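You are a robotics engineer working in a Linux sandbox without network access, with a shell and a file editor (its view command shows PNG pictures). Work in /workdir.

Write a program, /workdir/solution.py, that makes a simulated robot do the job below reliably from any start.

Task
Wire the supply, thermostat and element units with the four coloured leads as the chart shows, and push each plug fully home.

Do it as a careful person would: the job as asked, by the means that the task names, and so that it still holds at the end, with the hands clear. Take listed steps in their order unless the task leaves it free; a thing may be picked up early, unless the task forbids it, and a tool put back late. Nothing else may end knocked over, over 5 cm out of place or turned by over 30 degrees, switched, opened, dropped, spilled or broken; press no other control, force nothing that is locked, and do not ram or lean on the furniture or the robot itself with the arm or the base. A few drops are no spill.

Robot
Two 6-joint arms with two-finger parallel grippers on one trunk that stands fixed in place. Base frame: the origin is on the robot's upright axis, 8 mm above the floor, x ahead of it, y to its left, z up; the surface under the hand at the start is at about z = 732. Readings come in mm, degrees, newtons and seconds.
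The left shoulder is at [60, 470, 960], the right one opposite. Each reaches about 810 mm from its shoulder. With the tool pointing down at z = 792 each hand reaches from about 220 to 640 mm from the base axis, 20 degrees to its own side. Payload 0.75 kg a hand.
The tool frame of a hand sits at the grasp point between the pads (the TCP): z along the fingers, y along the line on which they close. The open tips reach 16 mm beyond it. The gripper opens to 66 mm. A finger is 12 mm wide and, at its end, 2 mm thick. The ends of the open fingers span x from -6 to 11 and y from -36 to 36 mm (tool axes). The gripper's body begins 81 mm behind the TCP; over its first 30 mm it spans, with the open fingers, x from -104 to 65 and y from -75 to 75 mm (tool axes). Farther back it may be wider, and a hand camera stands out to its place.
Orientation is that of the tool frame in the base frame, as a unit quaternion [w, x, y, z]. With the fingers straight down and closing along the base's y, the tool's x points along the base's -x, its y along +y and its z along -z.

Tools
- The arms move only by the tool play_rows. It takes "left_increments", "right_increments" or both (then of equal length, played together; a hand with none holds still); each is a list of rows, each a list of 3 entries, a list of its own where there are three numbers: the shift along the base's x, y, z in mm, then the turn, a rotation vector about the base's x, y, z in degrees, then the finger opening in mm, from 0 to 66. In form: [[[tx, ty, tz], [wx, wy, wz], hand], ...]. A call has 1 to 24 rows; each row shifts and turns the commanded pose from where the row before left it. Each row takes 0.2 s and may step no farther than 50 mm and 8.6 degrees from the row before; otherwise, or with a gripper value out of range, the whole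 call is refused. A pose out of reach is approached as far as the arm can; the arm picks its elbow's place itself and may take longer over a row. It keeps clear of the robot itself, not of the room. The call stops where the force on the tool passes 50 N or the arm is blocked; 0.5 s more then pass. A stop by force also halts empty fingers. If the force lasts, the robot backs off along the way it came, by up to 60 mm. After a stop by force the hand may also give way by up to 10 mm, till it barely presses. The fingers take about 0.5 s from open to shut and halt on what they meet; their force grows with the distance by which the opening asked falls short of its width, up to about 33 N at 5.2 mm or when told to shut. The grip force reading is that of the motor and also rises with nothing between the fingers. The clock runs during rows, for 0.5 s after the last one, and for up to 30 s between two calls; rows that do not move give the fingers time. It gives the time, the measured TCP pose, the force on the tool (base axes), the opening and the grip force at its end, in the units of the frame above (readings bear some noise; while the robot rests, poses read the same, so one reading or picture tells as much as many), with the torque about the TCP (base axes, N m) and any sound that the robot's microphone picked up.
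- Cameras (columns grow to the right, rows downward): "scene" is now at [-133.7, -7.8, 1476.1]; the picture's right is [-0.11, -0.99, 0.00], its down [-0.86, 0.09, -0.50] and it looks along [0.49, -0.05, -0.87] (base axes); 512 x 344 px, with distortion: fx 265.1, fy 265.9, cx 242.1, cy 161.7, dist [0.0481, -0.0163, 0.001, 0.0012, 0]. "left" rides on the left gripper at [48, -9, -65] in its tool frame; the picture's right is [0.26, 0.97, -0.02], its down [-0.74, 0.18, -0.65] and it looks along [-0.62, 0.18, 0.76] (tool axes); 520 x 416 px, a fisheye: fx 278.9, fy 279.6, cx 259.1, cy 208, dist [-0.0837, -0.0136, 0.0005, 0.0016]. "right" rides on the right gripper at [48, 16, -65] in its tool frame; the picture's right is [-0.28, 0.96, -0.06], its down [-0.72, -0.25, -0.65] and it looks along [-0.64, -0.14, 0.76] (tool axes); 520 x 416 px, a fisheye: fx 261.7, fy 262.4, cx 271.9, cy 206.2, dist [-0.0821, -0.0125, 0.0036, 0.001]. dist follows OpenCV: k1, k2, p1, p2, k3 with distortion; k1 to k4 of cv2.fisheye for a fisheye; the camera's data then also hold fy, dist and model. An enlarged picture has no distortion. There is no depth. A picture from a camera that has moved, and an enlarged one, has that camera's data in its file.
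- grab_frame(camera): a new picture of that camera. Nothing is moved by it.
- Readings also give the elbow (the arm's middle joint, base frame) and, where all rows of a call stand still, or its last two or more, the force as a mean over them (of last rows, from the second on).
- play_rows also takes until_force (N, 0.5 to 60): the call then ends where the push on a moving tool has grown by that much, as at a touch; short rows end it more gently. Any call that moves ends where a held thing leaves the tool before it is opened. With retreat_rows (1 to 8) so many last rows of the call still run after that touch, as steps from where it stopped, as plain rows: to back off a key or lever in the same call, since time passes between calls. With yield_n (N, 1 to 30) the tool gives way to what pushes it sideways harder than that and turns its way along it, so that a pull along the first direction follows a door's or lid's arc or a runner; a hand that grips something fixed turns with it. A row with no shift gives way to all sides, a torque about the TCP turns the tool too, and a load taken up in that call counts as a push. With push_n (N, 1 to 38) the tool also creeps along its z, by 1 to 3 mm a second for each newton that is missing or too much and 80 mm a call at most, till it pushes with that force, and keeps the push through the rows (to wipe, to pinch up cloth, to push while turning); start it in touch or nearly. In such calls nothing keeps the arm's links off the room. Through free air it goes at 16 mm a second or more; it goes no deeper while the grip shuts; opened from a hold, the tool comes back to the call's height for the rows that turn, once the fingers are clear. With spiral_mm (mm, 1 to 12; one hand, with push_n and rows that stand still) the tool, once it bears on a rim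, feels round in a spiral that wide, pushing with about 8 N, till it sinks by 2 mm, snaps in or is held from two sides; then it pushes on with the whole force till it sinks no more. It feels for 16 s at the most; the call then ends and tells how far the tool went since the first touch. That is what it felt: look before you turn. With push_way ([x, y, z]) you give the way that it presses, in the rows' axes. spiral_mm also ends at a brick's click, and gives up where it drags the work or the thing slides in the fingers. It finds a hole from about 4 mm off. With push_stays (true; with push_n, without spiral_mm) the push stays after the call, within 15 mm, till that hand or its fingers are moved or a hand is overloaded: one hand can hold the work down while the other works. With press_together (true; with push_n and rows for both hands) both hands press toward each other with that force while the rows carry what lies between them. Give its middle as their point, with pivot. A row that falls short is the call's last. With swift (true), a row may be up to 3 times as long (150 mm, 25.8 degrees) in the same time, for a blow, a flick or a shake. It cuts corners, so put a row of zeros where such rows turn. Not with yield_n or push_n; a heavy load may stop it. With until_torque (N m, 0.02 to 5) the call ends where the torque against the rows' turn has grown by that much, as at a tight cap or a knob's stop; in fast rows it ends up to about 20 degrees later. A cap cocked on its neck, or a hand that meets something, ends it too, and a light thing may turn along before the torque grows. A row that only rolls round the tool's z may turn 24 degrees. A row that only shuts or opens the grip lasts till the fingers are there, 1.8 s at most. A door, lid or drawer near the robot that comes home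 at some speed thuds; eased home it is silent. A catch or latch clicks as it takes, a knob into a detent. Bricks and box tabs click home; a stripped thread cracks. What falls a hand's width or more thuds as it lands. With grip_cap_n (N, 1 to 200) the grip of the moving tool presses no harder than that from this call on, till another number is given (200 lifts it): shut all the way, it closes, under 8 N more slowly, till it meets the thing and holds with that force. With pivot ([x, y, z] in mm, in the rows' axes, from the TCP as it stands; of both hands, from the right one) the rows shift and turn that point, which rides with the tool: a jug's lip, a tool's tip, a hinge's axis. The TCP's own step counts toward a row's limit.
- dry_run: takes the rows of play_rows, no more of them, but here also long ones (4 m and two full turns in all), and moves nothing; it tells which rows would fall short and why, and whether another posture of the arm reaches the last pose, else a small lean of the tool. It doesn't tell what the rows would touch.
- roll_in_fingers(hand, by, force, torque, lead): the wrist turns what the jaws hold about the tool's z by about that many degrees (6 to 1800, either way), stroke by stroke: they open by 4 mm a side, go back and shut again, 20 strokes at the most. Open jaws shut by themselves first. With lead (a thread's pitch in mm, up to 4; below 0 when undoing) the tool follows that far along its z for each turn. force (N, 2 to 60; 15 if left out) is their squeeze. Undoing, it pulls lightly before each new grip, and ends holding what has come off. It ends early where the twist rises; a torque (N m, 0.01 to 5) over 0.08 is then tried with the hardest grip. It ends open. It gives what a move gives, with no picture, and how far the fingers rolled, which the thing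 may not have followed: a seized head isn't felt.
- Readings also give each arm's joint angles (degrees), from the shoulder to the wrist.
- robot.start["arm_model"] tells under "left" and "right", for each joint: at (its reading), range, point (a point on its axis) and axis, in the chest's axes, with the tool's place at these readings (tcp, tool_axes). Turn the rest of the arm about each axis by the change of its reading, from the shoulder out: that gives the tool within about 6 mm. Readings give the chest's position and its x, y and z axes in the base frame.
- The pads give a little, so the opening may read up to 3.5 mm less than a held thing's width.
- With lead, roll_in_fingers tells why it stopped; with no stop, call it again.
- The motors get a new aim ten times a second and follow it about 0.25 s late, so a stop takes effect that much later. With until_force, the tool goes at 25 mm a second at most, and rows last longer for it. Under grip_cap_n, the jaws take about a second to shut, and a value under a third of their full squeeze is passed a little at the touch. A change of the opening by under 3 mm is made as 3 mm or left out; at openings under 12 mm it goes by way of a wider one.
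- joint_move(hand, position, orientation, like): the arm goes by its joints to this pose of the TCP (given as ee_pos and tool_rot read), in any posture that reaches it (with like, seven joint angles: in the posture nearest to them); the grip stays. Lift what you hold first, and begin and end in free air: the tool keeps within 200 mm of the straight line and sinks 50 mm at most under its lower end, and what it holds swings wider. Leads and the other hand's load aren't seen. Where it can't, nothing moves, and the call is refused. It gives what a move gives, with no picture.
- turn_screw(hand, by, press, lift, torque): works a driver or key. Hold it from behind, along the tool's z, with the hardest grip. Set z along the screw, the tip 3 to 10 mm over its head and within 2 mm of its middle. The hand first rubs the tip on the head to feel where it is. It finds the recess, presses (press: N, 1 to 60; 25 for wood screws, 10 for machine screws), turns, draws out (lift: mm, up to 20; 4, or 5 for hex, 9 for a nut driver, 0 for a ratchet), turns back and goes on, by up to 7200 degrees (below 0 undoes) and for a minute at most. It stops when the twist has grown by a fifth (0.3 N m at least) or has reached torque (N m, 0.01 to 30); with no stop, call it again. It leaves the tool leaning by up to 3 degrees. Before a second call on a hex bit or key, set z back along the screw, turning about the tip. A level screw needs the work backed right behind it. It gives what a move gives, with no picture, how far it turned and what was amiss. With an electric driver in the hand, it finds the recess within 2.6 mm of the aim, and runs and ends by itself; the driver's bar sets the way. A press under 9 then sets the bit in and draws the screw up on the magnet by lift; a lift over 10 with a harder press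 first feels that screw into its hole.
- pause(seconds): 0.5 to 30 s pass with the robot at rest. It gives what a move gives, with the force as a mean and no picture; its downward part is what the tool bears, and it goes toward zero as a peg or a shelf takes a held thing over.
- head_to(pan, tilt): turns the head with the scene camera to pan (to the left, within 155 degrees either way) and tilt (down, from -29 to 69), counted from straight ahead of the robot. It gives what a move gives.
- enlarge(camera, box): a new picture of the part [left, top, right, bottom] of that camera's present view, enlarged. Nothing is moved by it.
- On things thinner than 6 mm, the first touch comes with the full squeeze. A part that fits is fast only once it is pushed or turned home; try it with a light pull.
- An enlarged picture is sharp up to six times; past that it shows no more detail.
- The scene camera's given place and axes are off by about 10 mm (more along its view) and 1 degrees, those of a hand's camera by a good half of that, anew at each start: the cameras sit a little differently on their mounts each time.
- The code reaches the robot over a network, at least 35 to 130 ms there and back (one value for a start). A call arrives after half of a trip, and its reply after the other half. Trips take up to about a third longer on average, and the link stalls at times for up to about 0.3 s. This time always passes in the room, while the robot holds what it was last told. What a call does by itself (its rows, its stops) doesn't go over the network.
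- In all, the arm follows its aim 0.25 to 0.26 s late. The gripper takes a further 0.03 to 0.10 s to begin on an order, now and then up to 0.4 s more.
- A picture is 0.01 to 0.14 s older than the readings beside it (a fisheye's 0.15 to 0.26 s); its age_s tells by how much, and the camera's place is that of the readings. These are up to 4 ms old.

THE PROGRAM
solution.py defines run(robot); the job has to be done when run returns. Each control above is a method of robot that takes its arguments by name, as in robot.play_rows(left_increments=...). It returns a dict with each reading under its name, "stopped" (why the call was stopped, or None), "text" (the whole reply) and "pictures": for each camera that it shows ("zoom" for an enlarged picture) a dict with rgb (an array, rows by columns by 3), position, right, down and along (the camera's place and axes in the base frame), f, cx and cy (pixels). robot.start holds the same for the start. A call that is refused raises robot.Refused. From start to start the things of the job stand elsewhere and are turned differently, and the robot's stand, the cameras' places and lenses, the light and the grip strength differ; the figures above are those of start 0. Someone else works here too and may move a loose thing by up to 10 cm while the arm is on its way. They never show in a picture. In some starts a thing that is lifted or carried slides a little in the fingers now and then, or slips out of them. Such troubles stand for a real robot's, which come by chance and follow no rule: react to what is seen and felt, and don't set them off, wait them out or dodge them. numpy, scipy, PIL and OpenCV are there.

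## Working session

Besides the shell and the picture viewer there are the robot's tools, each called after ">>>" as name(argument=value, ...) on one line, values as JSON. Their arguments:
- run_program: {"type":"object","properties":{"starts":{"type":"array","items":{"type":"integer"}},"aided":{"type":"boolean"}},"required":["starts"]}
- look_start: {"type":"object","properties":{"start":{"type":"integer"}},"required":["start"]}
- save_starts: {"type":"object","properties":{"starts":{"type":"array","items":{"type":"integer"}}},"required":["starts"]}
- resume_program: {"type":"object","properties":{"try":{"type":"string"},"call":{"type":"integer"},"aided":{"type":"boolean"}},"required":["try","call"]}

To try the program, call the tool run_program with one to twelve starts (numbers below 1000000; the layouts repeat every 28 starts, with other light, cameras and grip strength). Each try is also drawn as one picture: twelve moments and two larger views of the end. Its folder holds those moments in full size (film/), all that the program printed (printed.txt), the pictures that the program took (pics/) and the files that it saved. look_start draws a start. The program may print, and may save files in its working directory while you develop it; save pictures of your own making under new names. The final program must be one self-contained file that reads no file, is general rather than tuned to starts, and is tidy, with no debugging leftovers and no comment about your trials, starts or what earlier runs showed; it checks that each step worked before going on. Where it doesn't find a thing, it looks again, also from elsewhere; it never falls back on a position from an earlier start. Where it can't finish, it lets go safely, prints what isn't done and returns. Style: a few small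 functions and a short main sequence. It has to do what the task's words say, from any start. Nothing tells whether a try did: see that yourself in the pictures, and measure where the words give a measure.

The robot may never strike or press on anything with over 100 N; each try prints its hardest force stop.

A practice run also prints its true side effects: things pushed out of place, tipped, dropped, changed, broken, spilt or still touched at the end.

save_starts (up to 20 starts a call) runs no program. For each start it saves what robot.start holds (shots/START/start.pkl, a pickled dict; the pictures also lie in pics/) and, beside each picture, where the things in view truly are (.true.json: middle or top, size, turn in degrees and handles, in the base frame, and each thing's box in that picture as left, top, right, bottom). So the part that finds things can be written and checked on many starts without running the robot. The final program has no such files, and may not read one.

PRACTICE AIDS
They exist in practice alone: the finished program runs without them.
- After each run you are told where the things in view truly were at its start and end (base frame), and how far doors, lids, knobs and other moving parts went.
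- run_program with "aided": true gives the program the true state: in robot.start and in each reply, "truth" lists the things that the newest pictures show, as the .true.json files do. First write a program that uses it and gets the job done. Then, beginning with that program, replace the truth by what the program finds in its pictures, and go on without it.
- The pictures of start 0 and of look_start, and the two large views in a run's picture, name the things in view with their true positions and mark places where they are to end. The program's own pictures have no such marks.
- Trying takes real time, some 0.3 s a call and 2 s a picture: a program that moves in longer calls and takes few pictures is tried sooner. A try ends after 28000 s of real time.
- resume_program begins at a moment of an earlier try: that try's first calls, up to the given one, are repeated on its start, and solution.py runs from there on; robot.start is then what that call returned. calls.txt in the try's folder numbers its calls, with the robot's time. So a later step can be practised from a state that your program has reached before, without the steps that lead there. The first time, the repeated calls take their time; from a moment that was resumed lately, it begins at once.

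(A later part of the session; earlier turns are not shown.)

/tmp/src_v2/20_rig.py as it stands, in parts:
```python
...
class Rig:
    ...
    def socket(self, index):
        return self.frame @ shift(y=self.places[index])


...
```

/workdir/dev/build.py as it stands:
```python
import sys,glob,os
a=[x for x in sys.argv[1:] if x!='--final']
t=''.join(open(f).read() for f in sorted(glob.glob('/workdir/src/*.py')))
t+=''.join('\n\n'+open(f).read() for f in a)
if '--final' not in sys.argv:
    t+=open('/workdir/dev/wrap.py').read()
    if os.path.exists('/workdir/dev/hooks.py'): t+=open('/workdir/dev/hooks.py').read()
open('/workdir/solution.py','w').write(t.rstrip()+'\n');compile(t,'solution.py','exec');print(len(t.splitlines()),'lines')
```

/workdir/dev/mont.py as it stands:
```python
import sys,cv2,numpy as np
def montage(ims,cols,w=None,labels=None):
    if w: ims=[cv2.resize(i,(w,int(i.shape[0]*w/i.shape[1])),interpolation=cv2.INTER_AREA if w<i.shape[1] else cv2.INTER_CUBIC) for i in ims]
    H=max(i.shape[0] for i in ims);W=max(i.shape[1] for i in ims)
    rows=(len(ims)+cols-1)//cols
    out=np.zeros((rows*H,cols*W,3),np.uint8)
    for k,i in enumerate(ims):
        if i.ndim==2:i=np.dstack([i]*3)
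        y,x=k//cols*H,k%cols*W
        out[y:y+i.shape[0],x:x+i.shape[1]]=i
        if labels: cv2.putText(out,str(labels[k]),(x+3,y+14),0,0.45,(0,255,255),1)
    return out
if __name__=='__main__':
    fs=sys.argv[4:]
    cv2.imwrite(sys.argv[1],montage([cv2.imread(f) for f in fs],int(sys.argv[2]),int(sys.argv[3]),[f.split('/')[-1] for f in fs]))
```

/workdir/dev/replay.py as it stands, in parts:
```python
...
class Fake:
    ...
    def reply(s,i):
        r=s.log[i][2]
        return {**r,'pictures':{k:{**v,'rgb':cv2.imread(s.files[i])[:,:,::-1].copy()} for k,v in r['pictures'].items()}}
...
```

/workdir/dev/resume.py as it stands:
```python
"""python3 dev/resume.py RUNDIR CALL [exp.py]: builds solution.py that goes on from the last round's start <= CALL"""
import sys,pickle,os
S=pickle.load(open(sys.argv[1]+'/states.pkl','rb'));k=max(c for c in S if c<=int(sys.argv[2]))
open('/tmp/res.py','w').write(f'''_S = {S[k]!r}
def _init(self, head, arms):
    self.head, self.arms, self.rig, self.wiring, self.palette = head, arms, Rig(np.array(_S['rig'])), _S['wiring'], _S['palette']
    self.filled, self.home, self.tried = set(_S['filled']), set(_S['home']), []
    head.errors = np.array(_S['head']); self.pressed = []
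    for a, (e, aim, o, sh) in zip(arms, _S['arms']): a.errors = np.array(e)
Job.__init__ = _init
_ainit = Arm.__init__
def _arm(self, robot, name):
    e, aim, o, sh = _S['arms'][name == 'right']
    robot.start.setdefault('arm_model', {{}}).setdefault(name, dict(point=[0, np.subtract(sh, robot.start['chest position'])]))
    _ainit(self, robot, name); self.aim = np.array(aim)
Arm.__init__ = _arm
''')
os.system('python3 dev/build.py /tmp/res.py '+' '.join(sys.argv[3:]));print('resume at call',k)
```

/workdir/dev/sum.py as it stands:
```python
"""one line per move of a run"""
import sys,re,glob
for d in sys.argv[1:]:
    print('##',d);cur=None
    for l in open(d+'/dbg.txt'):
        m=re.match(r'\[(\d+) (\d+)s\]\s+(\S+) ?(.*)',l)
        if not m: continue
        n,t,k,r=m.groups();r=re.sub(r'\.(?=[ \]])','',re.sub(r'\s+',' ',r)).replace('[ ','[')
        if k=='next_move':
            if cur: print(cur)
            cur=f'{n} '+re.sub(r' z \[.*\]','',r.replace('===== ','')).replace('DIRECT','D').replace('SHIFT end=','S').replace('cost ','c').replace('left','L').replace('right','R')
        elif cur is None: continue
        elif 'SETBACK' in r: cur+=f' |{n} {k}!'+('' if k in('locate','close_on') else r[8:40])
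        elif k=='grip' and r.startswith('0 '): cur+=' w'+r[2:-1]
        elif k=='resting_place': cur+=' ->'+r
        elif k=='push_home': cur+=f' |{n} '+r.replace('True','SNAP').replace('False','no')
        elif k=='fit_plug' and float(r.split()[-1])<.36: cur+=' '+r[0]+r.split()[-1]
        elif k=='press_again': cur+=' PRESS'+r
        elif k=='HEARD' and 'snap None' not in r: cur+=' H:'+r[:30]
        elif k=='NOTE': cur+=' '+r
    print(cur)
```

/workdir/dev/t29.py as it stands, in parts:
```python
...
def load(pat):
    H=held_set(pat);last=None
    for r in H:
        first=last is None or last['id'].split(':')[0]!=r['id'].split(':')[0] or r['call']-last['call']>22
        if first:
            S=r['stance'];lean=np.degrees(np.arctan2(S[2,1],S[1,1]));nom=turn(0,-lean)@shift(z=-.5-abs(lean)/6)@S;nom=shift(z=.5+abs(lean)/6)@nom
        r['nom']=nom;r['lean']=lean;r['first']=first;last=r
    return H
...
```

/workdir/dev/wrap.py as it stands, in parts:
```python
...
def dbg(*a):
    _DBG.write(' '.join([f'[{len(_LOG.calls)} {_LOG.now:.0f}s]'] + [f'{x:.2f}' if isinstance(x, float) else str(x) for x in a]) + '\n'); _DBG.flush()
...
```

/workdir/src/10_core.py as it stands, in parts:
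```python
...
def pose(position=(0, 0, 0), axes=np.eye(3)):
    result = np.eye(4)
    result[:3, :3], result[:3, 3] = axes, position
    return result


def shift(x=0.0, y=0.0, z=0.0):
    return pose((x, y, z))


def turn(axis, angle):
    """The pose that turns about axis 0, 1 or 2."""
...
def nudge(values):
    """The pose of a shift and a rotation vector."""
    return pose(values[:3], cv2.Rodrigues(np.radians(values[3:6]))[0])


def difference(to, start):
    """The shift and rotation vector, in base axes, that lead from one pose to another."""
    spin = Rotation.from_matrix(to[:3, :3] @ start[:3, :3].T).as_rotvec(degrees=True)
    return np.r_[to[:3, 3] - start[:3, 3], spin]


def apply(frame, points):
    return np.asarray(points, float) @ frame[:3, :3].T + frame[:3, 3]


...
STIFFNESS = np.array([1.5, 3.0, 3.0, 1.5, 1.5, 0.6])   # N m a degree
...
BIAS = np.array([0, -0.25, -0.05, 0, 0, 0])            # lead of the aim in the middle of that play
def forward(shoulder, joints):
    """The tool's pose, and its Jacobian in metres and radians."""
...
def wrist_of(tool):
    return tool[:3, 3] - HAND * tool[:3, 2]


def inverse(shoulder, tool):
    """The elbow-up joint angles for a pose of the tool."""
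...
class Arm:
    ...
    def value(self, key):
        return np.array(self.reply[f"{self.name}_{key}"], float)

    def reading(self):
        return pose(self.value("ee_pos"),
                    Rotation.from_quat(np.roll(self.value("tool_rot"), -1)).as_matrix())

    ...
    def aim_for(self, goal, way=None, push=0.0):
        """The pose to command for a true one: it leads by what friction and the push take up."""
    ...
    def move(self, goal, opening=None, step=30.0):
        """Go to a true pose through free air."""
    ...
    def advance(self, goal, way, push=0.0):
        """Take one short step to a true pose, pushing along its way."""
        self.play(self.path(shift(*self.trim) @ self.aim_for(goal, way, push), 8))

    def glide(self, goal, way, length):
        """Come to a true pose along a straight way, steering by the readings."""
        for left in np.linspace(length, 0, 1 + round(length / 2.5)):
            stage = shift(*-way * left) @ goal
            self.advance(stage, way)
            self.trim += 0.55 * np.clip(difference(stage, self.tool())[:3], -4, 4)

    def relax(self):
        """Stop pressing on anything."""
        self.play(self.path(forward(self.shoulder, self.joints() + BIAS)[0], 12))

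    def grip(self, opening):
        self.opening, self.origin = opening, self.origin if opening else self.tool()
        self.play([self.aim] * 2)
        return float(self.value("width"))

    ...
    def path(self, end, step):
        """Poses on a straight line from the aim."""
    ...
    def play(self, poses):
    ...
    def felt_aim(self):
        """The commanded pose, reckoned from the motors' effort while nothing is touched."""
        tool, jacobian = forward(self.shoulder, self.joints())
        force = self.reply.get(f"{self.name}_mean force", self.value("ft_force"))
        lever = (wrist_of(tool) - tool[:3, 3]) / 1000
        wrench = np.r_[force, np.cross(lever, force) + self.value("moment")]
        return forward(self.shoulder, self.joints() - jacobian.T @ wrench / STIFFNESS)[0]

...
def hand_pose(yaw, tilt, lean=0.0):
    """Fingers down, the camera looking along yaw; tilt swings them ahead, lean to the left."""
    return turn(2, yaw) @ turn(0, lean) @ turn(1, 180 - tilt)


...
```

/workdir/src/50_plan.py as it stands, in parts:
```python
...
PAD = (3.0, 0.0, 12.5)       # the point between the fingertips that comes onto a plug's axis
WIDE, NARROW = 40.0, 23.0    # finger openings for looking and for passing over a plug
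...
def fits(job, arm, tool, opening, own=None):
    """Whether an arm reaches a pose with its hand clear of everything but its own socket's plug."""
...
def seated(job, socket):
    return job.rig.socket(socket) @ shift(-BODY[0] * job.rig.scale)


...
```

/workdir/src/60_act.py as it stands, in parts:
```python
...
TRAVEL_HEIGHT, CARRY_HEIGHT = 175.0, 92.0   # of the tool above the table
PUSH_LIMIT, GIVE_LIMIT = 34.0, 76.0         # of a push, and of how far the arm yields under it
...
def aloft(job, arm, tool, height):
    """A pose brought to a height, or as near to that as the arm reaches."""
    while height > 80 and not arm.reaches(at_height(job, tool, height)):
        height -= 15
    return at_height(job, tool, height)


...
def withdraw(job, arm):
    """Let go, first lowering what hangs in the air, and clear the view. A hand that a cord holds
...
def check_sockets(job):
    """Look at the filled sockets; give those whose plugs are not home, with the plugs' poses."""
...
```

>>> resume_program(try="023_start24", call=558)

```text
start 24: the program ran to its end; ended at 1570 s after 996 calls; force stops 10, the hardest at 50 N; side effects: none; picture: runs/027_start24/film.png
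truly, at the start (base frame, mm): blue lead middle [256.0, 130.0, 741.0]; blue plug middle [291.0, 346.0, 745.0], turned -53.0 degrees; blue plug middle [289.0, -99.0, 745.0], turned -41.0 degrees; red lead middle [351.0, 183.0, 743.0]; red plug middle [432.0, 322.0, 745.0], turned -42.0 degrees; red plug middle [308.0, 35.0, 746.0], turned -100.0 degrees; green lead middle [371.0, 50.0, 742.0]; green plug middle [322.0, 281.0, 745.0], turned -87.0 degrees; green plug middle [330.0, -143.0, 745.0], turned -96.0 degrees; brown lead middle [464.0, 132.0, 741.0]; brown plug middle [528.0, 315.0, 745.0], turned -119.0 degrees; brown plug middle [432.0, -59.0, 745.0], turned -119.0 degrees
truly, at the end (base frame, mm): blue lead middle [409.0, 48.0, 764.0]; blue plug middle [514.0, 204.0, 781.0], turned 30.0 degrees; blue plug middle [491.0, -125.0, 781.0], turned 89.0 degrees; red lead middle [412.0, -32.0, 761.0]; red plug middle [500.0, 16.0, 780.0], turned 81.0 degrees; red plug middle [494.0, -82.0, 781.0], turned 87.0 degrees; green lead middle [425.0, -3.0, 757.0]; green plug middle [511.0, 162.0, 781.0], turned 62.0 degrees; green plug middle [488.0, -167.0, 780.0], turned -98.0 degrees; brown lead middle [414.0, 161.0, 758.0]; brown plug middle [517.0, 247.0, 781.0], turned 83.0 degrees; brown plug middle [504.0, 63.0, 781.0], turned -97.0 degrees
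All eight plugs are home.
```

```bash
cd /workdir && python3 dev/sum.py runs/027_start24 | cut -c1-1500; python3 dev/t37.py runs/027_start24; python3 - <<'EOF'
import re
for l in open('runs/027_start24/dbg.txt'):
    m=re.match(r'\[(\d+) ',l)
    if m and (int(m.group(1))<=75) and ('adv 0.00' not in l): print(re.sub(r'\s+',' ',l)[:130])
EOF
```

```text
## runs/027_start24
508 blue 6 R D [293 -88 747 -95] c605 w12.2 |547 no [-2.73 2.03 -0.66] w2.2 H:None stopped in row 1 (right h |577 no [-3.94 1.5 -0.35] PRESS6 w12.2 |608 no [-3.64 1.81 -0.91] PRESS6 w1.8 H:None stopped in row 1 (right h |638 no [-3.18 1.96 0.02] PRESS6 w12.2 |669 no [-2.86 1.74 -0.52] PRESS6 w1.8 |700 no [-0.41 5.46 -0.92] PRESS6 w12.6 |728 SNAP [-0.34 1.14 0.07] PRESS6
738 blue 1 L D [298 266 747 100] c0 w12.2 H:None stopped in row 1 (left ha |778 no [-0.06 -0.04 -0.48] w2.2 H:None stopped in row 1 (left ha |806 no [-0.77 -1.66 -1.69] PRESS1 w12.2 |833 SNAP [-0.73 0.21 -0.14] PRESS1
843 green 2 L D [328 278 747 115] c623 w12.2 H:None stopped in row 1 (left ha |882 no [-3.5 0.1 -0.43] w2.2 H:None stopped in row 1 (left ha |911 no [-4.72 -2.51 -2.22] PRESS2 w12.2 |940 SNAP [-0.77 0.67 -0.11] PRESS2
950 green 7 R D [343 -151 747 -160] c79 w12.2 |988 SNAP [0.42 1.19 -0.78]
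027_start24 lx30(p24 r44-16 t16) lX24(p18 r41-16 t11) rx17(p19 r44-33 t14) rx19(p19 r44-31 t14) lx28(p23 r42-17 t16) lX15(p23 r26-22 t17) rx20(p19 r43-27 t14) rX18(p19 r44-32 t14) lx18(p22 r29-18 t15) lX16(p18 r33-24 t13) rx20(p19 r38-23 t15) rX20(p18 r47-29 t12) lx20(p23 r32-19 t16) lX22(p20 r43-24 t14) rx19(p19 r39-25 t14) rx13(p19 r33-28 t13) l1 rx35(p30 r44-12 t18) rX32(p28 r39-12 t20) rx33(p30 r39-13 t21) rX27(p28 r32-13 t19) rx36(p30 r45-13 t21) rx32(p30 r38-13 t21) r18 lX35(p22 r47-11 t11) lX31(p22 r41-10 t12) l21 lX30(p25 r41-12 t13) lX34(p25 r44-11 t15) l30 r25
[7 555s] fit_plug scene [ 0.53 0.05 0. 7.85 -0.65 -0.04] 0.45 
[7 555s] fit_plug scene [-5.52 -0.08 -0.01 -5.88 -0.13 -0.04] 0.49 
[8 555s] fit_plug scene [ 0.75 -0.12 -0. 3.32 -0.35 -0.7 ] 0.46 
[9 555s] fit_plug scene [ 0.04 0.03 -0.01 9.2 -0.14 0.67] 0.36 
[18 566s] grip 0 1.80 
[18 566s] close_on [-0.27 0.13 -0.13 0.56 0.12 0.68] 1.90 
[20 567s] adv 2.50 [-1.81 -1.56 -0.01 0.46 0.33 0.64] [-6.6 4.9 3.3] 
[21 568s] adv 5.00 [-2.32 -1.78 0.16 0.53 0.43 0.42] [-14.3 12.1 3.2] 
[22 569s] adv 7.50 [-0.31 -2.1 0.5 0.47 0.33 0.65] [-15.3 11.3 3.2] 
[23 570s] adv 10.00 [-0.71 -2.83 0.59 0.23 0.2 0.59] [-12.9 4.5 2. ] 
[24 571s] adv 12.50 [-0.46 -3.01 0.54 0.02 0.32 0.52] [-15.8 7.2 3. ] 
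[25 572s] adv 15.00 [-0.52 -3.13 0.67 -0.05 0.22 0.75] [-20. 9.4 3.6] 
[26 573s] adv 17.50 [-0.45 -3.47 1.14 0.08 0.31 0.31] [-29.9 19.3 1.3] 
[27 574s] adv 20.00 [-0.52 -3.75 1.36 -0.01 0.32 0.65] [-29.9 18.8 0.7] 
[28 575s] adv 22.50 [-0.45 -3.81 1.44 -0. 0.43 0.66] [-28.8 12.1 1.6] 
[29 576s] adv 23.55 [-0.78 -4.11 1.64 0.11 0.3 0.22] [-35.2 21.3 1.4] 
[30 576s] adv 23.55 [-1.27 -4.08 1.64 0.11 0.3 0.22] [-36.6 22.7 2.2] 
[31 577s] adv 23.55 [-1.64 -4.15 1.65 0.11 0.3 0.22] [-37.1 23.5 1.7] 
[32 578s] adv 23.55 [-1.9 -4.39 1.64 0.07 0.44 0.44] [-39.5 24.8 1.9] 
[32 578s] push_home False [-3.89 -4.23 1.38] 
[33 580s] press_again 4 
[34 581s] grip 19.80 19.80 
[38 587s] fit_plug scene [ 0.55 0.06 0.01 7.57 -0.66 -0.06] 0.45 
[38 587s] fit_plug scene [-5.82 -0.48 -0.01 -8.73 -0.35 0.59] 0.48 
[39 587s] fit_plug scene [ 0.75 -0.11 -0.01 3.69 -0.59 -0.77] 0.46 
[40 587s] fit_plug scene [ 2.66 0.04 0.02 11.61 -0.32 0.55] 0.37 
[49 598s] grip 0 12.20 
[49 598s] close_on [0.44 0.47 1.38 0.2 0.39 0.32] 12.88 
[51 600s] adv 2.50 [-2.31 -0.22 0.35 0.9 0.57 0.37] [-19.8 18.3 6.8] 
[52 601s] adv 5.00 [-2.2 -0.24 0.35 0.73 0.7 0.56] [-19.9 16.4 8.4] 
[53 602s] adv 7.50 [-0.38 -0.45 0.45 0.73 0.7 0.56] [-22.8 17.5 6.5] 
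[54 602s] adv 10.00 [-0.27 -0.55 0.45 0.71 0.71 0.67] [-30.7 24.9 6.9] 
[55 603s] adv 12.50 [-0.7 -0.82 0.34 0.56 0.72 0.75] [-22.9 13.8 8.7] 
[56 604s] adv 15.00 [-0.38 -0.52 0.56 0.51 0.73 0.97] [-29.8 20.8 8.7] 
[57 605s] adv 17.50 [-0.32 -0.64 0.43 0.4 0.73 0.94] [-35.1 24.5 6. ] 
[58 606s] adv 20.00 [-0.27 -0.59 0.46 0.51 0.73 0.97] [-32.9 18.5 5.3] 
[59 607s] HEARD None stopped in row 2 (left hand): the force on the tool passed its limit at 50 N (the readings are from after the
[59 607s] push_home False [-6.96 0.03 -0.06] 
[60 608s] press_again 4 
[61 609s] grip 30 30.20 
[65 615s] fit_plug scene [ 0.64 0.07 -0.01 8.16 -0.62 0.01] 0.46 
[65 615s] fit_plug scene [-5.21 -0.55 -0.01 -7.06 -0.35 0.67] 0.48 
[66 615s] fit_plug scene [ 0.77 -0.1 -0.01 3.65 -0.39 -0.59] 0.46 
[67 615s] fit_plug scene [-0.1 -0.02 0.01 10.1 -0.28 0.55] 0.37 
```

```bash
cd /workdir && python3 - <<'EOF'
import re
for l in open('runs/027_start24/dbg.txt'):
    m=re.match(r'\[(\d+) ',l);k=int(m.group(1))
    l=re.sub(r'\s+',' ',l)
    if k<500 and 'fit_plug scene' in l:
        v=[float(x) for x in re.search(r'scene \[([^\]]*)',l).group(1).split()]
        if v[0]<-2: print(l[:100])
    if (455<=k<=499 or 715<=k<=728) and 'scene' not in l and not('adv 0.00' in l and k<488): print(l[:130])
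EOF
```

```text
[7 555s] fit_plug scene [-5.52 -0.08 -0.01 -5.88 -0.13 -0.04] 0.49 
[38 587s] fit_plug scene [-5.82 -0.48 -0.01 -8.73 -0.35 0.59] 0.48 
[65 615s] fit_plug scene [-5.21 -0.55 -0.01 -7.06 -0.35 0.67] 0.48 
[96 649s] fit_plug scene [-4.81 0.61 0.02 -5.84 -0.13 -1.11] 0.47 
[127 682s] fit_plug scene [-4.32 0.64 0.01 -0.72 -0.25 -1.18] 0.45 
[158 714s] fit_plug scene [-4.47 -0.31 -0.01 2.78 -0.3 0.65] 0.47 
[188 745s] fit_plug scene [-4.1 -0.47 -0.02 3.1 -0.14 0.84] 0.48 
[219 778s] fit_plug scene [-3.92 0.66 0. 5.36 -0.31 -1.28] 0.47 
[248 808s] fit_plug scene [-3.85 0.63 0.02 5.21 -0.17 -1.08] 0.48 
[279 840s] fit_plug scene [-3.72 -0.61 -0.03 4.97 -0.2 0.13] 0.46 
[306 869s] fit_plug scene [-2.56 -0.63 -0.01 4.46 -0.54 0.5 ] 0.47 
[337 902s] fit_plug scene [-2.67 0.26 0. 6.76 -0.57 -1.28] 0.44 
[363 931s] fit_plug scene [-2.3 0.45 0.02 6.73 -0.62 -1.16] 0.45 
[464 1037s] grip 0 12.60 
[464 1037s] close_on [ 1.14 -0.57 2.23 -0.6 -0.29 -0.08] 13.31 
[466 1038s] adv 2.50 [-2.33 0.44 0.18 -0.42 0.2 0.21] [-19.5 -21.5 6.2] 
[467 1039s] adv 5.00 [-2.28 0.59 -0. -0.2 0.09 0.29] [ 3.6 13.9 7.5] 
[468 1040s] adv 7.50 [-0.49 0.44 0. 0.02 -0.02 0.36] [ 5.4 17.8 5.2] 
[469 1041s] adv 10.00 [-0.38 0.82 0.11 0.02 -0.02 0.35] [-6. 5.6 2.6] 
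[470 1042s] adv 12.50 [-0.35 1.02 -0.09 0.02 -0.02 0.35] [ 0.5 16.9 5.6] 
[471 1043s] adv 15.00 [-0.35 1.23 0.02 0.13 -0.03 0.38] [-24.5 -13.8 5.5] 
[472 1044s] adv 17.50 [-0.52 1.61 0.02 0.02 -0.03 0.34] [-30.4 -20.6 3. ] 
[473 1045s] adv 18.80 [-0.47 1.68 0.01 -0.01 0.07 0.45] [-30.6 -18.5 1.9] 
[474 1046s] adv 18.80 [-0.93 1.71 0.01 -0.01 0.07 0.45] [-23.8 -8.6 2.4] 
[475 1046s] adv 18.80 [-1.3 1.73 0.11 0.02 0.08 0.34] [-23.1 -7.5 2.2] 
[476 1047s] adv 18.80 [-1.68 1.75 0.11 0.02 0.08 0.34] [-13.2 5.1 1.3] 
[477 1048s] adv 18.80 [-2.07 1.88 0.11 0.1 0.07 0.48] [-23.9 -8.7 2. ] 
[478 1049s] adv 18.80 [-2.42 1.9 0.11 0.1 0.07 0.48] [-24.2 -8.8 2.6] 
[478 1049s] push_home False [-2.05 2.06 0.07] 
[479 1051s] press_again 4 
[480 1052s] grip 30 30.20 
[489 1065s] adv 0.00 [-3.98 3.56 -3.77 0.5 0.3 0.04] [-9.2 12.5 3.5] 
[490 1065s] adv 0.00 [-0.16 -1.34 -1.77 0.15 -0.14 -0.02] [-11.4 15.5 2.4] 
[491 1066s] adv 0.00 [ 0.55 -0.81 0.31 0.16 -0.02 -0.01] [-10.6 14.1 3.7] 
[492 1067s] adv 0.00 [ 1.12 -1.15 2.21 0.08 -0.12 -0.16] [0.8 0.2 3.8] 
[493 1068s] adv 0.00 [ 1.13 -0.3 0.78 0.19 -0. -0.15] [-3.9 3.7 4.2] 
[494 1069s] adv 0.00 [ 1.09 -0.57 1.26 -0.07 -0.1 -0.14] [ 1.1 -2.3 3.8] 
[495 1070s] grip 0 2.90 
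[495 1070s] close_on [ 1.59 2.79 0.34 0.44 -0.17 0.59] 3.06 
[496 1071s] adv 0.00 [-2.59 0.34 -0.1 -0.03 -0.01 0.11] [-12.3 14.3 5.4] 
[497 1072s] HEARD snap None 
[497 1072s] adv 2.50 [-2.99 -1.62 -0.11 -0.11 0.11 -0.01] [-12.8 13.3 4.7] snap 
[498 1072s] adv 5.00 [-2.5 -1.96 0.09 -0.26 -0. 0.06] [-11.7 8.7 3.3] 
[498 1072s] push_home True [-2.61 -2.12 0.1 ] 
[499 1074s] press_again 4 
[715 1288s] adv 0.00 [ 0.33 -1.24 -0.46 0.01 0.02 -0.2 ] [-1. -1.3 4.4] 
[716 1289s] adv 0.00 [ 0.45 -1.88 -0.99 0.16 -0.29 -0.23] [2.7 3.2 3.5] 
[717 1290s] grip 0 12.60 
[717 1290s] close_on [ 0.2 -1.34 -1.28 0.13 -0.41 -0.11] 13.31 
[718 1291s] adv 0.00 [-2.32 0.47 0.01 0.03 -0.11 -0.1 ] [-11.5 -10.9 2.8] 
[719 1292s] adv 2.50 [-2.38 0.65 -0.09 0.03 -0.01 -0.11] [-9.2 -5.8 5.4] 
[720 1292s] adv 5.00 [-2.47 0.95 -0.09 0.06 -0.01 -0.23] [-18.8 -13. 4.7] 
[721 1293s] adv 7.50 [-0.35 0.73 -0.09 0.2 -0.02 -0.31] [-17.3 -9.5 3.8] 
[722 1294s] adv 10.00 [-0.36 0.93 -0.19 0.37 -0.03 -0.5 ] [-9. 3.1 2. ] 
[723 1295s] adv 12.50 [-0.34 1.23 -0.18 0.4 -0.03 -0.61] [-12.4 0.6 2.3] 
[724 1296s] adv 15.00 [-0.43 1.53 -0.08 0.57 -0.04 -0.81] [-20.3 -7.5 1.5] 
[725 1296s] adv 17.50 [-0.4 1.73 -0.18 0.57 -0.05 -0.81] [-18.1 -2.9 1.7] 
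[726 1297s] adv 20.00 [ 0.09 1.66 -0.17 0.51 -0.14 -0.57] [-26.7 -11.4 0.3] 
[727 1298s] HEARD snap None 
[727 1298s] adv 22.50 [ 1.46 1.62 -0.14 0.69 -0.25 -0.4 ] [-25.4 -6.4 -0.9] snap 
[728 1299s] adv 10 [-2.41 1.35 -0.04 0.55 -0.25 -0.32] [-23.6 -13.2 5.7] 
[728 1299s] push_home True [-0.34 1.14 0.07] 
```

```bash
cd /workdir
cat > dev/e10.py <<'EOF'
def grab(job, arm, socket, tilt, lean, ahead=0):
    plug = check_sockets(job)[socket]
    plug = pose(plug[:3, 3], job.rig.frame[:3, :3]) @ turn(0, -lean * arm.side)
    tool = plug @ shift(ahead, 0, 0) @ hand_pose(0, tilt) @ inv(shift(*PAD))
    print('fits', fits(job, arm, tool, NARROW, socket), 'span', norm(wrist_of(tool) - arm.shoulder), inverse(arm.shoulder, tool))
    arm.move(aloft(job, arm, shift(*-30 * tool[:3, 2]) @ tool, TRAVEL_HEIGHT), 27, step=45)
    arm.move(shift(*-25 * tool[:3, 2]) @ tool)
    arm.glide(tool, tool[:3, 2], 17.5)
    print('width', arm.grip(0))
    return arm.tool()
def show(job, arm, t0, tag):
    print(tag, ((arm.tool() - t0)[:3] @ np.r_[PAD, 1] @ job.rig.frame[:3, :3]), arm.value('ft_force'), arm.reply.get('heard'), arm.reply['stopped'])
def finish(job, arm, socket):
    arm.relax(); withdraw(job, arm)
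    p = check_sockets(job).get(socket)
    print('final', apply(inv(seated(job, socket)), p[:3, 3]))
EOF
cat > /tmp/x.py <<'EOF'
def wire(job, troubles):
    arm = job.arms[0]; way = job.rig.way
    t0 = grab(job, arm, 4, 27, 8)
    for push in (5, 10, 15, 19):
        arm.advance(shift(*way * 1.0) @ t0, way, push); show(job, arm, t0, push)
    for n in (28, 33, 38):
        arm.reply = arm.robot.play_rows(left_increments=[[[0, 0, 0], [0, 0, 0], 0]] * 15, push_n=n, push_way=way.tolist())
        show(job, arm, t0, f'push_n {n}'); print(arm.reply['text'][-330:].replace('\n', ' | '))
        print('felt aim', difference(arm.felt_aim(), arm.reading()))
    arm.aim = arm.felt_aim()
    finish(job, arm, 4)
EOF
python3 dev/resume.py runs/023_start24 560 dev/e10.py /tmp/x.py
```

```text
1314 lines
resume at call 558
```

>>> resume_program(try="023_start24", call=558)

```text
start 24: the program ran to its end; ended at 585 s after 35 calls; force stops 3, the hardest at 50 N; side effects: none; picture: runs/028_start24/film.png
truly, at the start (base frame, mm): blue lead middle [256.0, 130.0, 741.0]; blue plug middle [291.0, 346.0, 745.0], turned -53.0 degrees; blue plug middle [289.0, -99.0, 745.0], turned -41.0 degrees; red lead middle [351.0, 183.0, 743.0]; red plug middle [432.0, 322.0, 745.0], turned -42.0 degrees; red plug middle [308.0, 35.0, 746.0], turned -100.0 degrees; green lead middle [371.0, 50.0, 742.0]; green plug middle [322.0, 281.0, 745.0], turned -87.0 degrees; green plug middle [330.0, -143.0, 745.0], turned -96.0 degrees; brown lead middle [464.0, 132.0, 741.0]; brown plug middle [528.0, 315.0, 745.0], turned -119.0 degrees; brown plug middle [432.0, -59.0, 745.0], turned -119.0 degrees
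truly, at the end (base frame, mm): blue lead middle [256.0, 130.0, 741.0]; blue plug middle [291.0, 346.0, 745.0], turned -53.0 degrees; blue plug middle [289.0, -99.0, 745.0], turned -41.0 degrees; red lead middle [412.0, -33.0, 762.0]; red plug middle [501.0, 16.0, 780.0], turned -90.0 degrees; red plug middle [494.0, -82.0, 781.0], turned 87.0 degrees; green lead middle [391.0, 57.0, 743.0]; green plug middle [325.0, 283.0, 745.0], turned -67.0 degrees; green plug middle [329.0, -147.0, 745.0], turned -89.0 degrees; brown lead middle [415.0, 162.0, 758.0]; brown plug middle [517.0, 247.0, 781.0], turned 97.0 degrees; brown plug middle [504.0, 63.0, 781.0], turned -97.0 degrees
fits True span 537.8814429399653 [-50.93  50.34  66.02  22.27  41.57 -63.39]
width 12.2
5 [ 0.04 -0.2   0.1 ] [-18.   16.3   3.8] None None
10 [ 0.45 -0.41  0.1 ] [-22.5  15.9   3.3] None None
15 [ 1.44 -0.14 -0.  ] [-22.9  12.8   2.1] None None
19 [ 2.33 -0.46 -0.  ] [-27.6  15.9   1.7] None None
push_n 28 [ 6.12 -0.57 -0.2 ] [ 6.2 -8.7  4.3] snap stopped in row 4 (left hand): the force on the tool passed its limit at 50 N (the readings are from after the stop); the commanded pose is now the measured one
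.0, 0.1, 960.1] | chest axes: [[1.0, 0.0, 0.0003], [0.0, 1.0, -0.0001], [-0.0003, 0.0001, 1.0]] | head pan, tilt: [0.0, 50.0] | heard: snap | stops so far: 7, the hardest at 50 N | stopped in row 4 (left hand): the force on the tool passed its limit at 50 N (the readings are from after the stop); the commanded pose is now the measured one
felt aim [35.96 30.21 -0.68 -0.46 -0.49  4.16]
push_n 33 [ 6.12 -0.87 -0.39] [ 7.3 -9.9  3.9] None stopped in row 5 (left hand): the force on the tool passed its limit at 50 N (the readings are from after the stop); the commanded pose is now the measured one
n: [0.0, 0.1, 960.1] | chest axes: [[1.0, -0.0001, 0.0002], [0.0001, 1.0, -0.0001], [-0.0002, 0.0001, 1.0]] | head pan, tilt: [0.0, 50.0] | stops so far: 8, the hardest at 50 N | stopped in row 5 (left hand): the force on the tool passed its limit at 50 N (the readings are from after the stop); the commanded pose is now the measured one
felt aim [  4.64   7.4  -13.48   0.75   0.56   0.61]
push_n 38 [ 6.19 -0.86 -0.6 ] [ 7.2 -9.8  3.7] None stopped in row 5 (left hand): the force on the tool passed its limit at 50 N (the readings are from after the stop); the commanded pose is now the measured one
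n: [0.0, 0.1, 960.1] | chest axes: [[1.0, -0.0001, 0.0002], [0.0001, 1.0, -0.0001], [-0.0002, 0.0001, 1.0]] | head pan, tilt: [0.0, 50.0] | stops so far: 9, the hardest at 50 N | stopped in row 5 (left hand): the force on the tool passed its limit at 50 N (the readings are from after the stop); the commanded pose is now the measured one
felt aim [  2.2    5.9  -14.21   0.83   0.64   0.38]
final [ 0.69 -0.39  0.01]
Not plugged home: supply N, supply E, thermostat OUT, element N, element E.
```

```bash
cd /workdir && cat > /tmp/x.py <<'EOF'
def wire(job, troubles):
    arm = job.arms[0]; way = job.rig.way
    t0 = grab(job, arm, 4, 40, 22)
    print('most', GIVE_LIMIT / norm((arm.aim_for(t0, way, 1) - arm.aim_for(t0, way))[:3, 3]))
    try:
        for push in list(range(2, 36, 2)):
            d = (arm.tool() - t0)[:3, 3] @ way
            arm.advance(shift(*way * (d + 0.5)) @ t0, way, push); show(job, arm, t0, push)
            if arm.reply.get('heard'): break
    except Setback as e: show(job, arm, t0, push)
    finish(job, arm, 4)
EOF
python3 dev/resume.py runs/023_start24 560 dev/e10.py /tmp/x.py
cat > dev/t38.py <<'EOF'
"""t38.py RUNDIR lo hi arm: tool track and force during a push"""
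from geo import *
d,lo,hi,n=sys.argv[1],int(sys.argv[2]),int(sys.argv[3]),sys.argv[4]
st,c=pickle.load(open(d+'/calls.pkl','rb'));T0=None;sh=np.array([60,470 if n=='left' else -470,960.])
for k in range(lo,hi+1):
    r=c[k-1][2];T=pose(r[n+'_ee_pos'],Rotation.from_quat(np.roll(r[n+'_tool_rot'],-1)).as_matrix());T0=T if T0 is None else T0
    print(k,(T-T0)[:3]@np.r_[PAD,1],difference(T,T0)[3:],r[n+'_ft_force'],r[n+'_moment'],r[n+'_width'],round(norm(wrist_of(T)-sh)),r.get('heard',''))
EOF
python3 dev/t38.py runs/023_start24 570 578 left; python3 dev/t38.py runs/027_start24 49 59 left
```

```text
1314 lines
resume at call 558
570 [0. 0. 0.] [0. 0. 0.] [-11.6, 15.6, 3.7] [-0.33, -0.1, -0.07] 12.2 546 
571 [-0.21 -0.45  0.15] [1.12 0.52 0.2 ] [-16.9, 19.5, 4.3] [-0.15, -0.21, -0.07] 12.2 550 
572 [-0.08 -0.58  0.24] [0.96 0.87 0.38] [-21.1, 22.1, 6.5] [-0.16, -0.29, -0.08] 12.2 551 
573 [ 0.27 -0.8   0.05] [0.78 0.66 0.71] [-5.1, -2.3, 8.0] [0.2, 0.23, 0.3] 12.2 551 
574 [ 0.25 -0.7   0.05] [0.8  0.77 0.59] [-22.0, 15.9, 6.6] [-0.07, -0.24, -0.02] 12.2 551 
575 [ 0.12 -0.65  0.14] [1.02 0.89 0.63] [-28.9, 22.6, 5.0] [-0.16, -0.15, -0.11] 12.2 552 
576 [ 0.22 -0.78  0.14] [0.91 0.88 0.6 ] [-31.5, 24.2, 5.6] [-0.01, -0.14, 0.0] 12.2 551 
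577 [ 0.4  -0.68  0.04] [0.88 1.   0.71] [-36.9, 27.2, 5.7] [-0.13, -0.16, -0.07] 12.2 552 
578 [-0.03 -0.63  0.13] [1.1  1.12 0.75] [-3.2, 3.0, 3.1] [-0.27, -0.16, -0.02] 12.2 552 
49 [0. 0. 0.] [0. 0. 0.] [-4.5, 4.6, 5.7] [-0.13, 0.08, 0.03] 12.2 538 
50 [-0.11 -0.28  0.16] [0.56 0.51 0.07] [-18.6, 19.1, 6.6] [-0.14, -0.24, -0.08] 12.2 541 
51 [-0.13 -0.4   0.14] [0.87 0.65 0.24] [-19.8, 18.3, 6.8] [-0.12, 0.1, 0.1] 12.2 542 
52 [ 0.05 -0.43  0.14] [0.71 0.78 0.43] [-19.9, 16.4, 8.4] [0.2, 0.26, 0.19] 12.2 542 
53 [ 0.05 -0.43  0.14] [0.71 0.78 0.43] [-22.8, 17.5, 6.5] [-0.01, -0.11, -0.05] 12.2 542 
54 [ 0.15 -0.53  0.14] [0.68 0.79 0.54] [-30.7, 24.9, 6.9] [-0.2, -0.14, -0.1] 12.2 542 
55 [-0.15 -0.86  0.05] [0.55 0.79 0.63] [-22.9, 13.8, 8.7] [0.1, 0.1, 0.12] 12.2 542 
56 [-0.14 -0.86  0.15] [0.5  0.81 0.85] [-29.8, 20.8, 8.7] [0.09, 0.22, 0.14] 12.2 542 
57 [-0.04 -0.88  0.15] [0.39 0.81 0.83] [-35.1, 24.5, 6.0] [-0.08, 0.34, 0.09] 12.2 542 
58 [ 0.06 -0.86  0.15] [0.5  0.81 0.85] [-32.9, 18.5, 5.3] [0.37, 0.51, 0.11] 12.2 542 
59 [-0.47 -0.73  0.34] [0.63 0.92 0.75] [-2.5, 3.8, 2.2] [-0.33, -0.12, -0.03] 12.2 542 
```

>>> resume_program(try="023_start24", call=558)

```text
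start 24: the program ran to its end; ended at 587 s after 41 calls; force stops 0; side effects: none; picture: runs/029_start24/film.png
truly, at the start (base frame, mm): blue lead middle [256.0, 130.0, 741.0]; blue plug middle [291.0, 346.0, 745.0], turned -53.0 degrees; blue plug middle [289.0, -99.0, 745.0], turned -41.0 degrees; red lead middle [351.0, 183.0, 743.0]; red plug middle [432.0, 322.0, 745.0], turned -42.0 degrees; red plug middle [308.0, 35.0, 746.0], turned -100.0 degrees; green lead middle [371.0, 50.0, 742.0]; green plug middle [322.0, 281.0, 745.0], turned -87.0 degrees; green plug middle [330.0, -143.0, 745.0], turned -96.0 degrees; brown lead middle [464.0, 132.0, 741.0]; brown plug middle [528.0, 315.0, 745.0], turned -119.0 degrees; brown plug middle [432.0, -59.0, 745.0], turned -119.0 degrees
truly, at the end (base frame, mm): blue lead middle [256.0, 130.0, 741.0]; blue plug middle [291.0, 346.0, 745.0], turned -53.0 degrees; blue plug middle [289.0, -99.0, 745.0], turned -41.0 degrees; red lead middle [412.0, -32.0, 762.0]; red plug middle [501.0, 16.0, 781.0], turned -93.0 degrees; red plug middle [494.0, -82.0, 781.0], turned 87.0 degrees; green lead middle [391.0, 57.0, 743.0]; green plug middle [325.0, 283.0, 745.0], turned -64.0 degrees; green plug middle [329.0, -147.0, 745.0], turned -90.0 degrees; brown lead middle [415.0, 162.0, 757.0]; brown plug middle [517.0, 247.0, 781.0], turned 96.0 degrees; brown plug middle [504.0, 64.0, 780.0], turned -102.0 degrees
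fits True span 485.1484819573403 [ -51.66   45.19   84.81   65.53   18.52 -114.25]
width 14.8
most 24.022782430674624
2 [ 0.04 -0.19  0.02] [-8.2  7.2  4. ] None None
4 [ 0.15 -0.32 -0.01] [-11.2   8.9   6.1] None None
6 [ 0.15 -0.59 -0.08] [-13.5  10.1   4.7] None None
8 [ 0.55 -0.71 -0.26] [-11.9   7.5   5.3] None None
10 [ 0.7  -0.9  -0.34] [-19.7  14.6   7.7] None None
12 [ 0.81 -1.09 -0.43] [-21.   14.1   6.7] None None
14 [ 1.41 -1.36 -0.49] [-22.4  13.3   8.7] None None
16 [ 1.55 -1.3  -0.53] [-25.   14.5   7.6] None None
18 [ 1.57 -1.45 -0.55] [-27.6  16.3   8.3] None None
20 [ 1.78 -1.53 -0.54] [-27.6  14.6   8.4] None None
22 [ 2.29 -1.55  0.14] [-29.   15.4   5.4] None None
24 [ 4.55 -1.23  0.75] [-23.3   8.3   2.3] None None
26 [ 7.12 -1.07  0.76] [-26.8   8.7   0.7] snap None
final [ 0.81 -0.11  0.01]
Not plugged home: supply N, supply E, thermostat OUT, element N, element E.
```

```bash
cd /workdir && cat >> dev/e10.py <<'EOF'
def trial(job, arm, socket, tilt, lean, pitch=0, yaw=0, lead=0.5, wig=0.0, roll=0.0, first=0, ahead=0):
    way = job.rig.way; S = job.rig.socket(socket)
    base = seated(job, socket) @ turn(0, -lean * arm.side) @ shift(ahead) @ hand_pose(0, tilt) @ inv(shift(*PAD))
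    dep = lambda: (arm.tool() - base)[:3] @ np.r_[PAD, 1] @ job.rig.frame[:3, :3]
    rot = lambda v: S @ shift(-5) @ nudge(np.r_[0, 0, 0, v]) @ inv(S @ shift(-5))
    t0 = arm.tool(); d0 = dep(); last = None; out = 'fail'
    base = shift(*(t0 - base)[:3] @ np.r_[PAD, 1]) @ base
    most = GIVE_LIMIT / norm((arm.aim_for(t0, way, 1) - arm.aim_for(t0, way))[:3, 3])
    try:
        if first: arm.advance(shift(*way * first) @ base, way, 0)
        for push in range(4, 35, 3):
            d = dep()[0]; ld = lead + .15 * max(push - most, 0)
            aims = [arm.aim_for(shift(*way * (d + ld)) @ rot([roll * np.sin(a), pitch + wig * np.cos(a), yaw + wig * np.sin(a)]) @ base, way, min(push, most)) for a in (np.arange(6) * 1.047 if wig or roll else [0])]
            arm.play(arm.path(aims[0], 8) + aims[1:])
            if arm.reply.get('heard'): out = 'SNAP'; break
            last = (dep(), arm.value('ft_force'), difference(arm.tool(), base)[3:])
    except Setback as e: out = 'stop ' + str(arm.reply.get('heard'))
    print(dict(p=pitch, y=yaw, l=lead, w=wig, r=roll, f=first), out, push, round(most), 'from', d0.round(1), *[x.round(1) for x in last])
    arm.relax()
    # pull back to 7 mm before home and grip anew
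    home = seated(job, socket) @ turn(0, -lean * arm.side) @ shift(ahead) @ hand_pose(0, tilt) @ inv(shift(*PAD))
    if 'snap' in out.lower():
        arm.grip(20); arm.move(shift(*-way * 1) @ home); arm.grip(0); t = arm.tool()
        for pull in range(0, 30, 2):
            d = (arm.tool() - t)[:3, 3] @ way
            if d < -5: break
            arm.advance(shift(*way * (d - 1.5)) @ t, -way, min(pull, 18))
        arm.relax()
    arm.grip(20); arm.move(shift(*-way * 12) @ home); arm.glide(shift(*-way * 7) @ home, way, 5); arm.grip(0)
EOF
cat > /tmp/x.py <<'EOF'
def wire(job, troubles):
    arm = job.arms[0]
    grab(job, arm, 4, 27, 8)
    for kw in (dict(), dict(pitch=1.5), dict(pitch=-1.5), dict(yaw=1.5), dict(yaw=-1.5), dict(wig=1.2), dict(roll=3), dict(first=2.5), dict(lead=-0.5), dict(wig=1.2, first=2.5)):
        trial(job, arm, 4, 27, 8, **kw)
    finish(job, arm, 4)
EOF
python3 dev/resume.py runs/023_start24 560 dev/e10.py /tmp/x.py
```

```text
1338 lines
resume at call 558
```

>>> resume_program(try="023_start24", call=558)

```text
start 24: the program ran to its end; ended at 779 s after 216 calls; force stops 8, the hardest at 50 N; side effects: none; picture: runs/030_start24/film.png
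truly, at the start (base frame, mm): blue lead middle [256.0, 130.0, 741.0]; blue plug middle [291.0, 346.0, 745.0], turned -53.0 degrees; blue plug middle [289.0, -99.0, 745.0], turned -41.0 degrees; red lead middle [351.0, 183.0, 743.0]; red plug middle [432.0, 322.0, 745.0], turned -42.0 degrees; red plug middle [308.0, 35.0, 746.0], turned -100.0 degrees; green lead middle [371.0, 50.0, 742.0]; green plug middle [322.0, 281.0, 745.0], turned -87.0 degrees; green plug middle [330.0, -143.0, 745.0], turned -96.0 degrees; brown lead middle [464.0, 132.0, 741.0]; brown plug middle [528.0, 315.0, 745.0], turned -119.0 degrees; brown plug middle [432.0, -59.0, 745.0], turned -119.0 degrees
truly, at the end (base frame, mm): blue lead middle [256.0, 130.0, 741.0]; blue plug middle [291.0, 346.0, 745.0], turned -53.0 degrees; blue plug middle [289.0, -99.0, 745.0], turned -41.0 degrees; red lead middle [412.0, -33.0, 762.0]; red plug middle [501.0, 16.0, 781.0], turned -95.0 degrees; red plug middle [494.0, -82.0, 781.0], turned 87.0 degrees; green lead middle [391.0, 57.0, 743.0]; green plug middle [325.0, 283.0, 745.0], turned -67.0 degrees; green plug middle [329.0, -147.0, 745.0], turned -89.0 degrees; brown lead middle [415.0, 162.0, 758.0]; brown plug middle [517.0, 247.0, 781.0], turned 97.0 degrees; brown plug middle [504.0, 63.0, 781.0], turned -97.0 degrees
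fits True span 537.8791332041475 [-50.93  50.34  66.02  22.27  41.57 -63.39]
width 12.6
{'p': 0, 'y': 0, 'l': 0.5, 'w': 0.0, 'r': 0.0, 'f': 0} SNAP 25 23 from [-6.6  1.2 -1.7] [ 3.4 -0.5 -0.3] [-25.5  11.5  -1.3] [-0.9 -0.2  0.1]
{'p': 1.5, 'y': 0, 'l': 0.5, 'w': 0.0, 'r': 0.0, 'f': 0} stop None 34 23 from [-7.4 -0.6 -0.1] [4.2 0.2 0.4] [-40.6  25.5   2.5] [-0.2  1.7  0.3]
{'p': -1.5, 'y': 0, 'l': 0.5, 'w': 0.0, 'r': 0.0, 'f': 0} stop None 34 23 from [-5.9 -0.1  3.3] [ 0.6  0.1 -0.2] [-41.1  26.4   3.9] [-0.2 -1.   0.6]
{'p': 0, 'y': 1.5, 'l': 0.5, 'w': 0.0, 'r': 0.0, 'f': 0} stop None 28 23 from [-6.6  0.2  3.6] [ 0.7 -0.2  0.2] [-32.1  17.4   4.9] [0.3 0.5 1.4]
{'p': 0, 'y': -1.5, 'l': 0.5, 'w': 0.0, 'r': 0.0, 'f': 0} stop None 28 23 from [-6.6  0.2  3. ] [ 0.7  0.3 -0.1] [-38.4  20.4   4.2] [-0.1  0.7 -0.9]
{'p': 0, 'y': 0, 'l': 0.5, 'w': 1.2, 'r': 0.0, 'f': 0} stop None 25 23 from [-7.7 -0.2  1.4] [ 1.2  0.2 -0.4] [-34.4  18.6   5.7] [-0.1  0.9  0.1]
{'p': 0, 'y': 0, 'l': 0.5, 'w': 0.0, 'r': 3, 'f': 0} stop None 34 23 from [-6.1  0.3  2.5] [ 1.4 -0.3 -1. ] [-23.9   2.5   9. ] [-1.8  0.6  0.3]
{'p': 0, 'y': 0, 'l': 0.5, 'w': 0.0, 'r': 0.0, 'f': 2.5} stop None 25 23 from [-6.8  0.1  2.4] [ 0.4 -0.3  0.1] [-33.9  19.1   4.4] [-0.1  0.7  0.4]
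{'p': 0, 'y': 0, 'l': -0.5, 'w': 0.0, 'r': 0.0, 'f': 0} fail 34 23 from [-5.6  0.   3.6] [0.6 0.1 0.1] [-34.2  17.8   3.7] [-0.3  0.3  0.4]
{'p': 0, 'y': 0, 'l': 0.5, 'w': 1.2, 'r': 0.0, 'f': 2.5} stop None 34 23 from [-5.6  0.1  4.3] [ 1.5  0.3 -1. ] [-36.8  18.9   6.5] [-0.2  0.7 -0.1]
final [ 0.88 -0.52  0.  ]
Not plugged home: supply N, supply E, thermostat OUT, element N, element E.
```

```bash
cd /workdir
cat > dev/t39.py <<'EOF'
"""per push: peak axial force (from j1 and wrist torques), side forces, hand rotation since the touch"""
from geo import *
import re
rows=[]
for d in sys.argv[1:]:
    st,c=pickle.load(open(d+'/calls.pkl','rb'));t=open(d+'/dbg.txt').read()
    push={int(a):(float(b),np.array(e.split(),float)) for a,b,e in re.findall(r'\[(\d+) \d+s\]\s+adv (\S+) \[([^\]]*)',t)};out=[]
    for k,ok,x in re.findall(r'\[(\d+) \d+s\] push_home (True|False) \[\s*(\S+)',t):
        k=int(k)
        if float(x)<-9: continue
        n=list(c[k-1][1])[0].split('_')[0];s=1 if n=='left' else -1;sh=np.array([60,470*s,960.]);j=k;best=None;ks=[]
        while j==k or j in push: ks.append(j);j-=1
        ks=ks[::-1];sn=[j for j in ks if 'snap' in str(c[j-1][2].get('heard'))]
        for j in ks:
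            if sn and j>=sn[0] or j not in push: break
            r=c[j-1][2];T=pose(r[n+'_ee_pos'],Rotation.from_quat(np.roll(r[n+'_tool_rot'],-1)).as_matrix());q=inverse(sh,T);J=forward(sh,q)[1]
            F=-np.array(r[n+'_ft_force']);lever=(wrist_of(T)-T[:3,3])/1000;tau=J.T@np.r_[F,np.cross(lever,F)-r[n+'_moment']]-BIAS*STIFFNESS
            p=T[:3,:3]@PAD/1000;Jp=J[:3]+np.cross(J[3:].T,p).T;w=1/np.array([.2,2.4,1.2,.15,.3,.1])
            f=np.linalg.lstsq(Jp.T*w[:,None],tau*w,rcond=None)[0]
            if best is None or f[0]>best[0]: best=np.r_[f[0],f[1]*s,f[2],push[j][0],push[j][1][4],push[j][1][5]*s,norm(F)]
        if best is not None: out.append(np.r_[best,ok=='True'])
    out=np.array(out);m=np.median(out[out[:,-1]>0,0]);rows.append(np.c_[out,out[:,0]-m])
    print(d[5:],' '.join(f"{o[0]:.0f}{'' if o[-1] else 'X'}({o[1]:.0f},{o[4]:.1f},{o[5]:.1f})" for o in out) if len(sys.argv)<8 else f'{m:.0f} '+' '.join(f"{o[0]:.0f}X({o[1]:.0f},{o[4]:.1f},{o[5]:.1f})" for o in out if not o[-1]))
R=np.vstack(rows);print('mean',R.mean(0));print('corr with excess',np.corrcoef(R.T)[-1])
EOF
python3 dev/t39.py runs/022_start* runs/023_start*; python3 dev/sum.py runs/022_start16 | grep PRESS
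```

```text
022_start10 4 
022_start11 15 
022_start13 5 
022_start14 13 14X(1,0.6,0.6) 8X(0,1.0,0.4) 19X(-3,0.9,0.7) 17X(-0,0.4,0.5)
022_start15 9 12X(0,0.2,0.3)
022_start16 5 18X(3,0.9,0.7) 17X(5,0.8,0.6)
022_start8 9 13X(4,0.7,0.3) 16X(3,1.0,0.5)
022_start9 10 12X(4,0.8,0.3) 23X(-1,0.6,0.7)
023_start17 9 
023_start18 10 
023_start19 8 
023_start20 12 21X(-0,0.2,0.3)
023_start21 10 
023_start22 11 
023_start23 10 
023_start24 10 16X(2,0.3,0.6) 16X(0,0.8,0.8) 18X(3,0.7,0.9) 19X(3,0.7,0.6) 11X(3,0.7,0.7) 9X(-0,0.7,0.7) 12X(1,0.9,0.9) 18X(-1,0.5,1.1) 13X(-1,0.9,1.1) 16X(-0,0.7,0.4) 16X(3,0.5,0.5) 18X(6,0.8,0.8) 12X(4,0.8,0.8)
023_start25 9 
023_start26 9 
023_start27 11 
mean [ 10.57   0.58 -11.55  12.86   0.53   0.47  28.6    0.85   1.03]
corr with excess [ 0.81  0.11 -0.79  0.67  0.11  0.23  0.31 -0.5   1.  ]
264 red 5 R D [330 -147 742 -90] c542 w12.1 |302 no [-1.67 -0.14 -0.75] w12.4 |324 SNAP [0.47 -0.07 -0.34] PRESS5
334 red 4 R D [330 69 742 90] c0 w12.2 H:None stopped in row 2 (right h |371 no [-3.34 0.01 -0.18] w12.3 |394 SNAP [0.02 -0.15 -0.12] PRESS4
```

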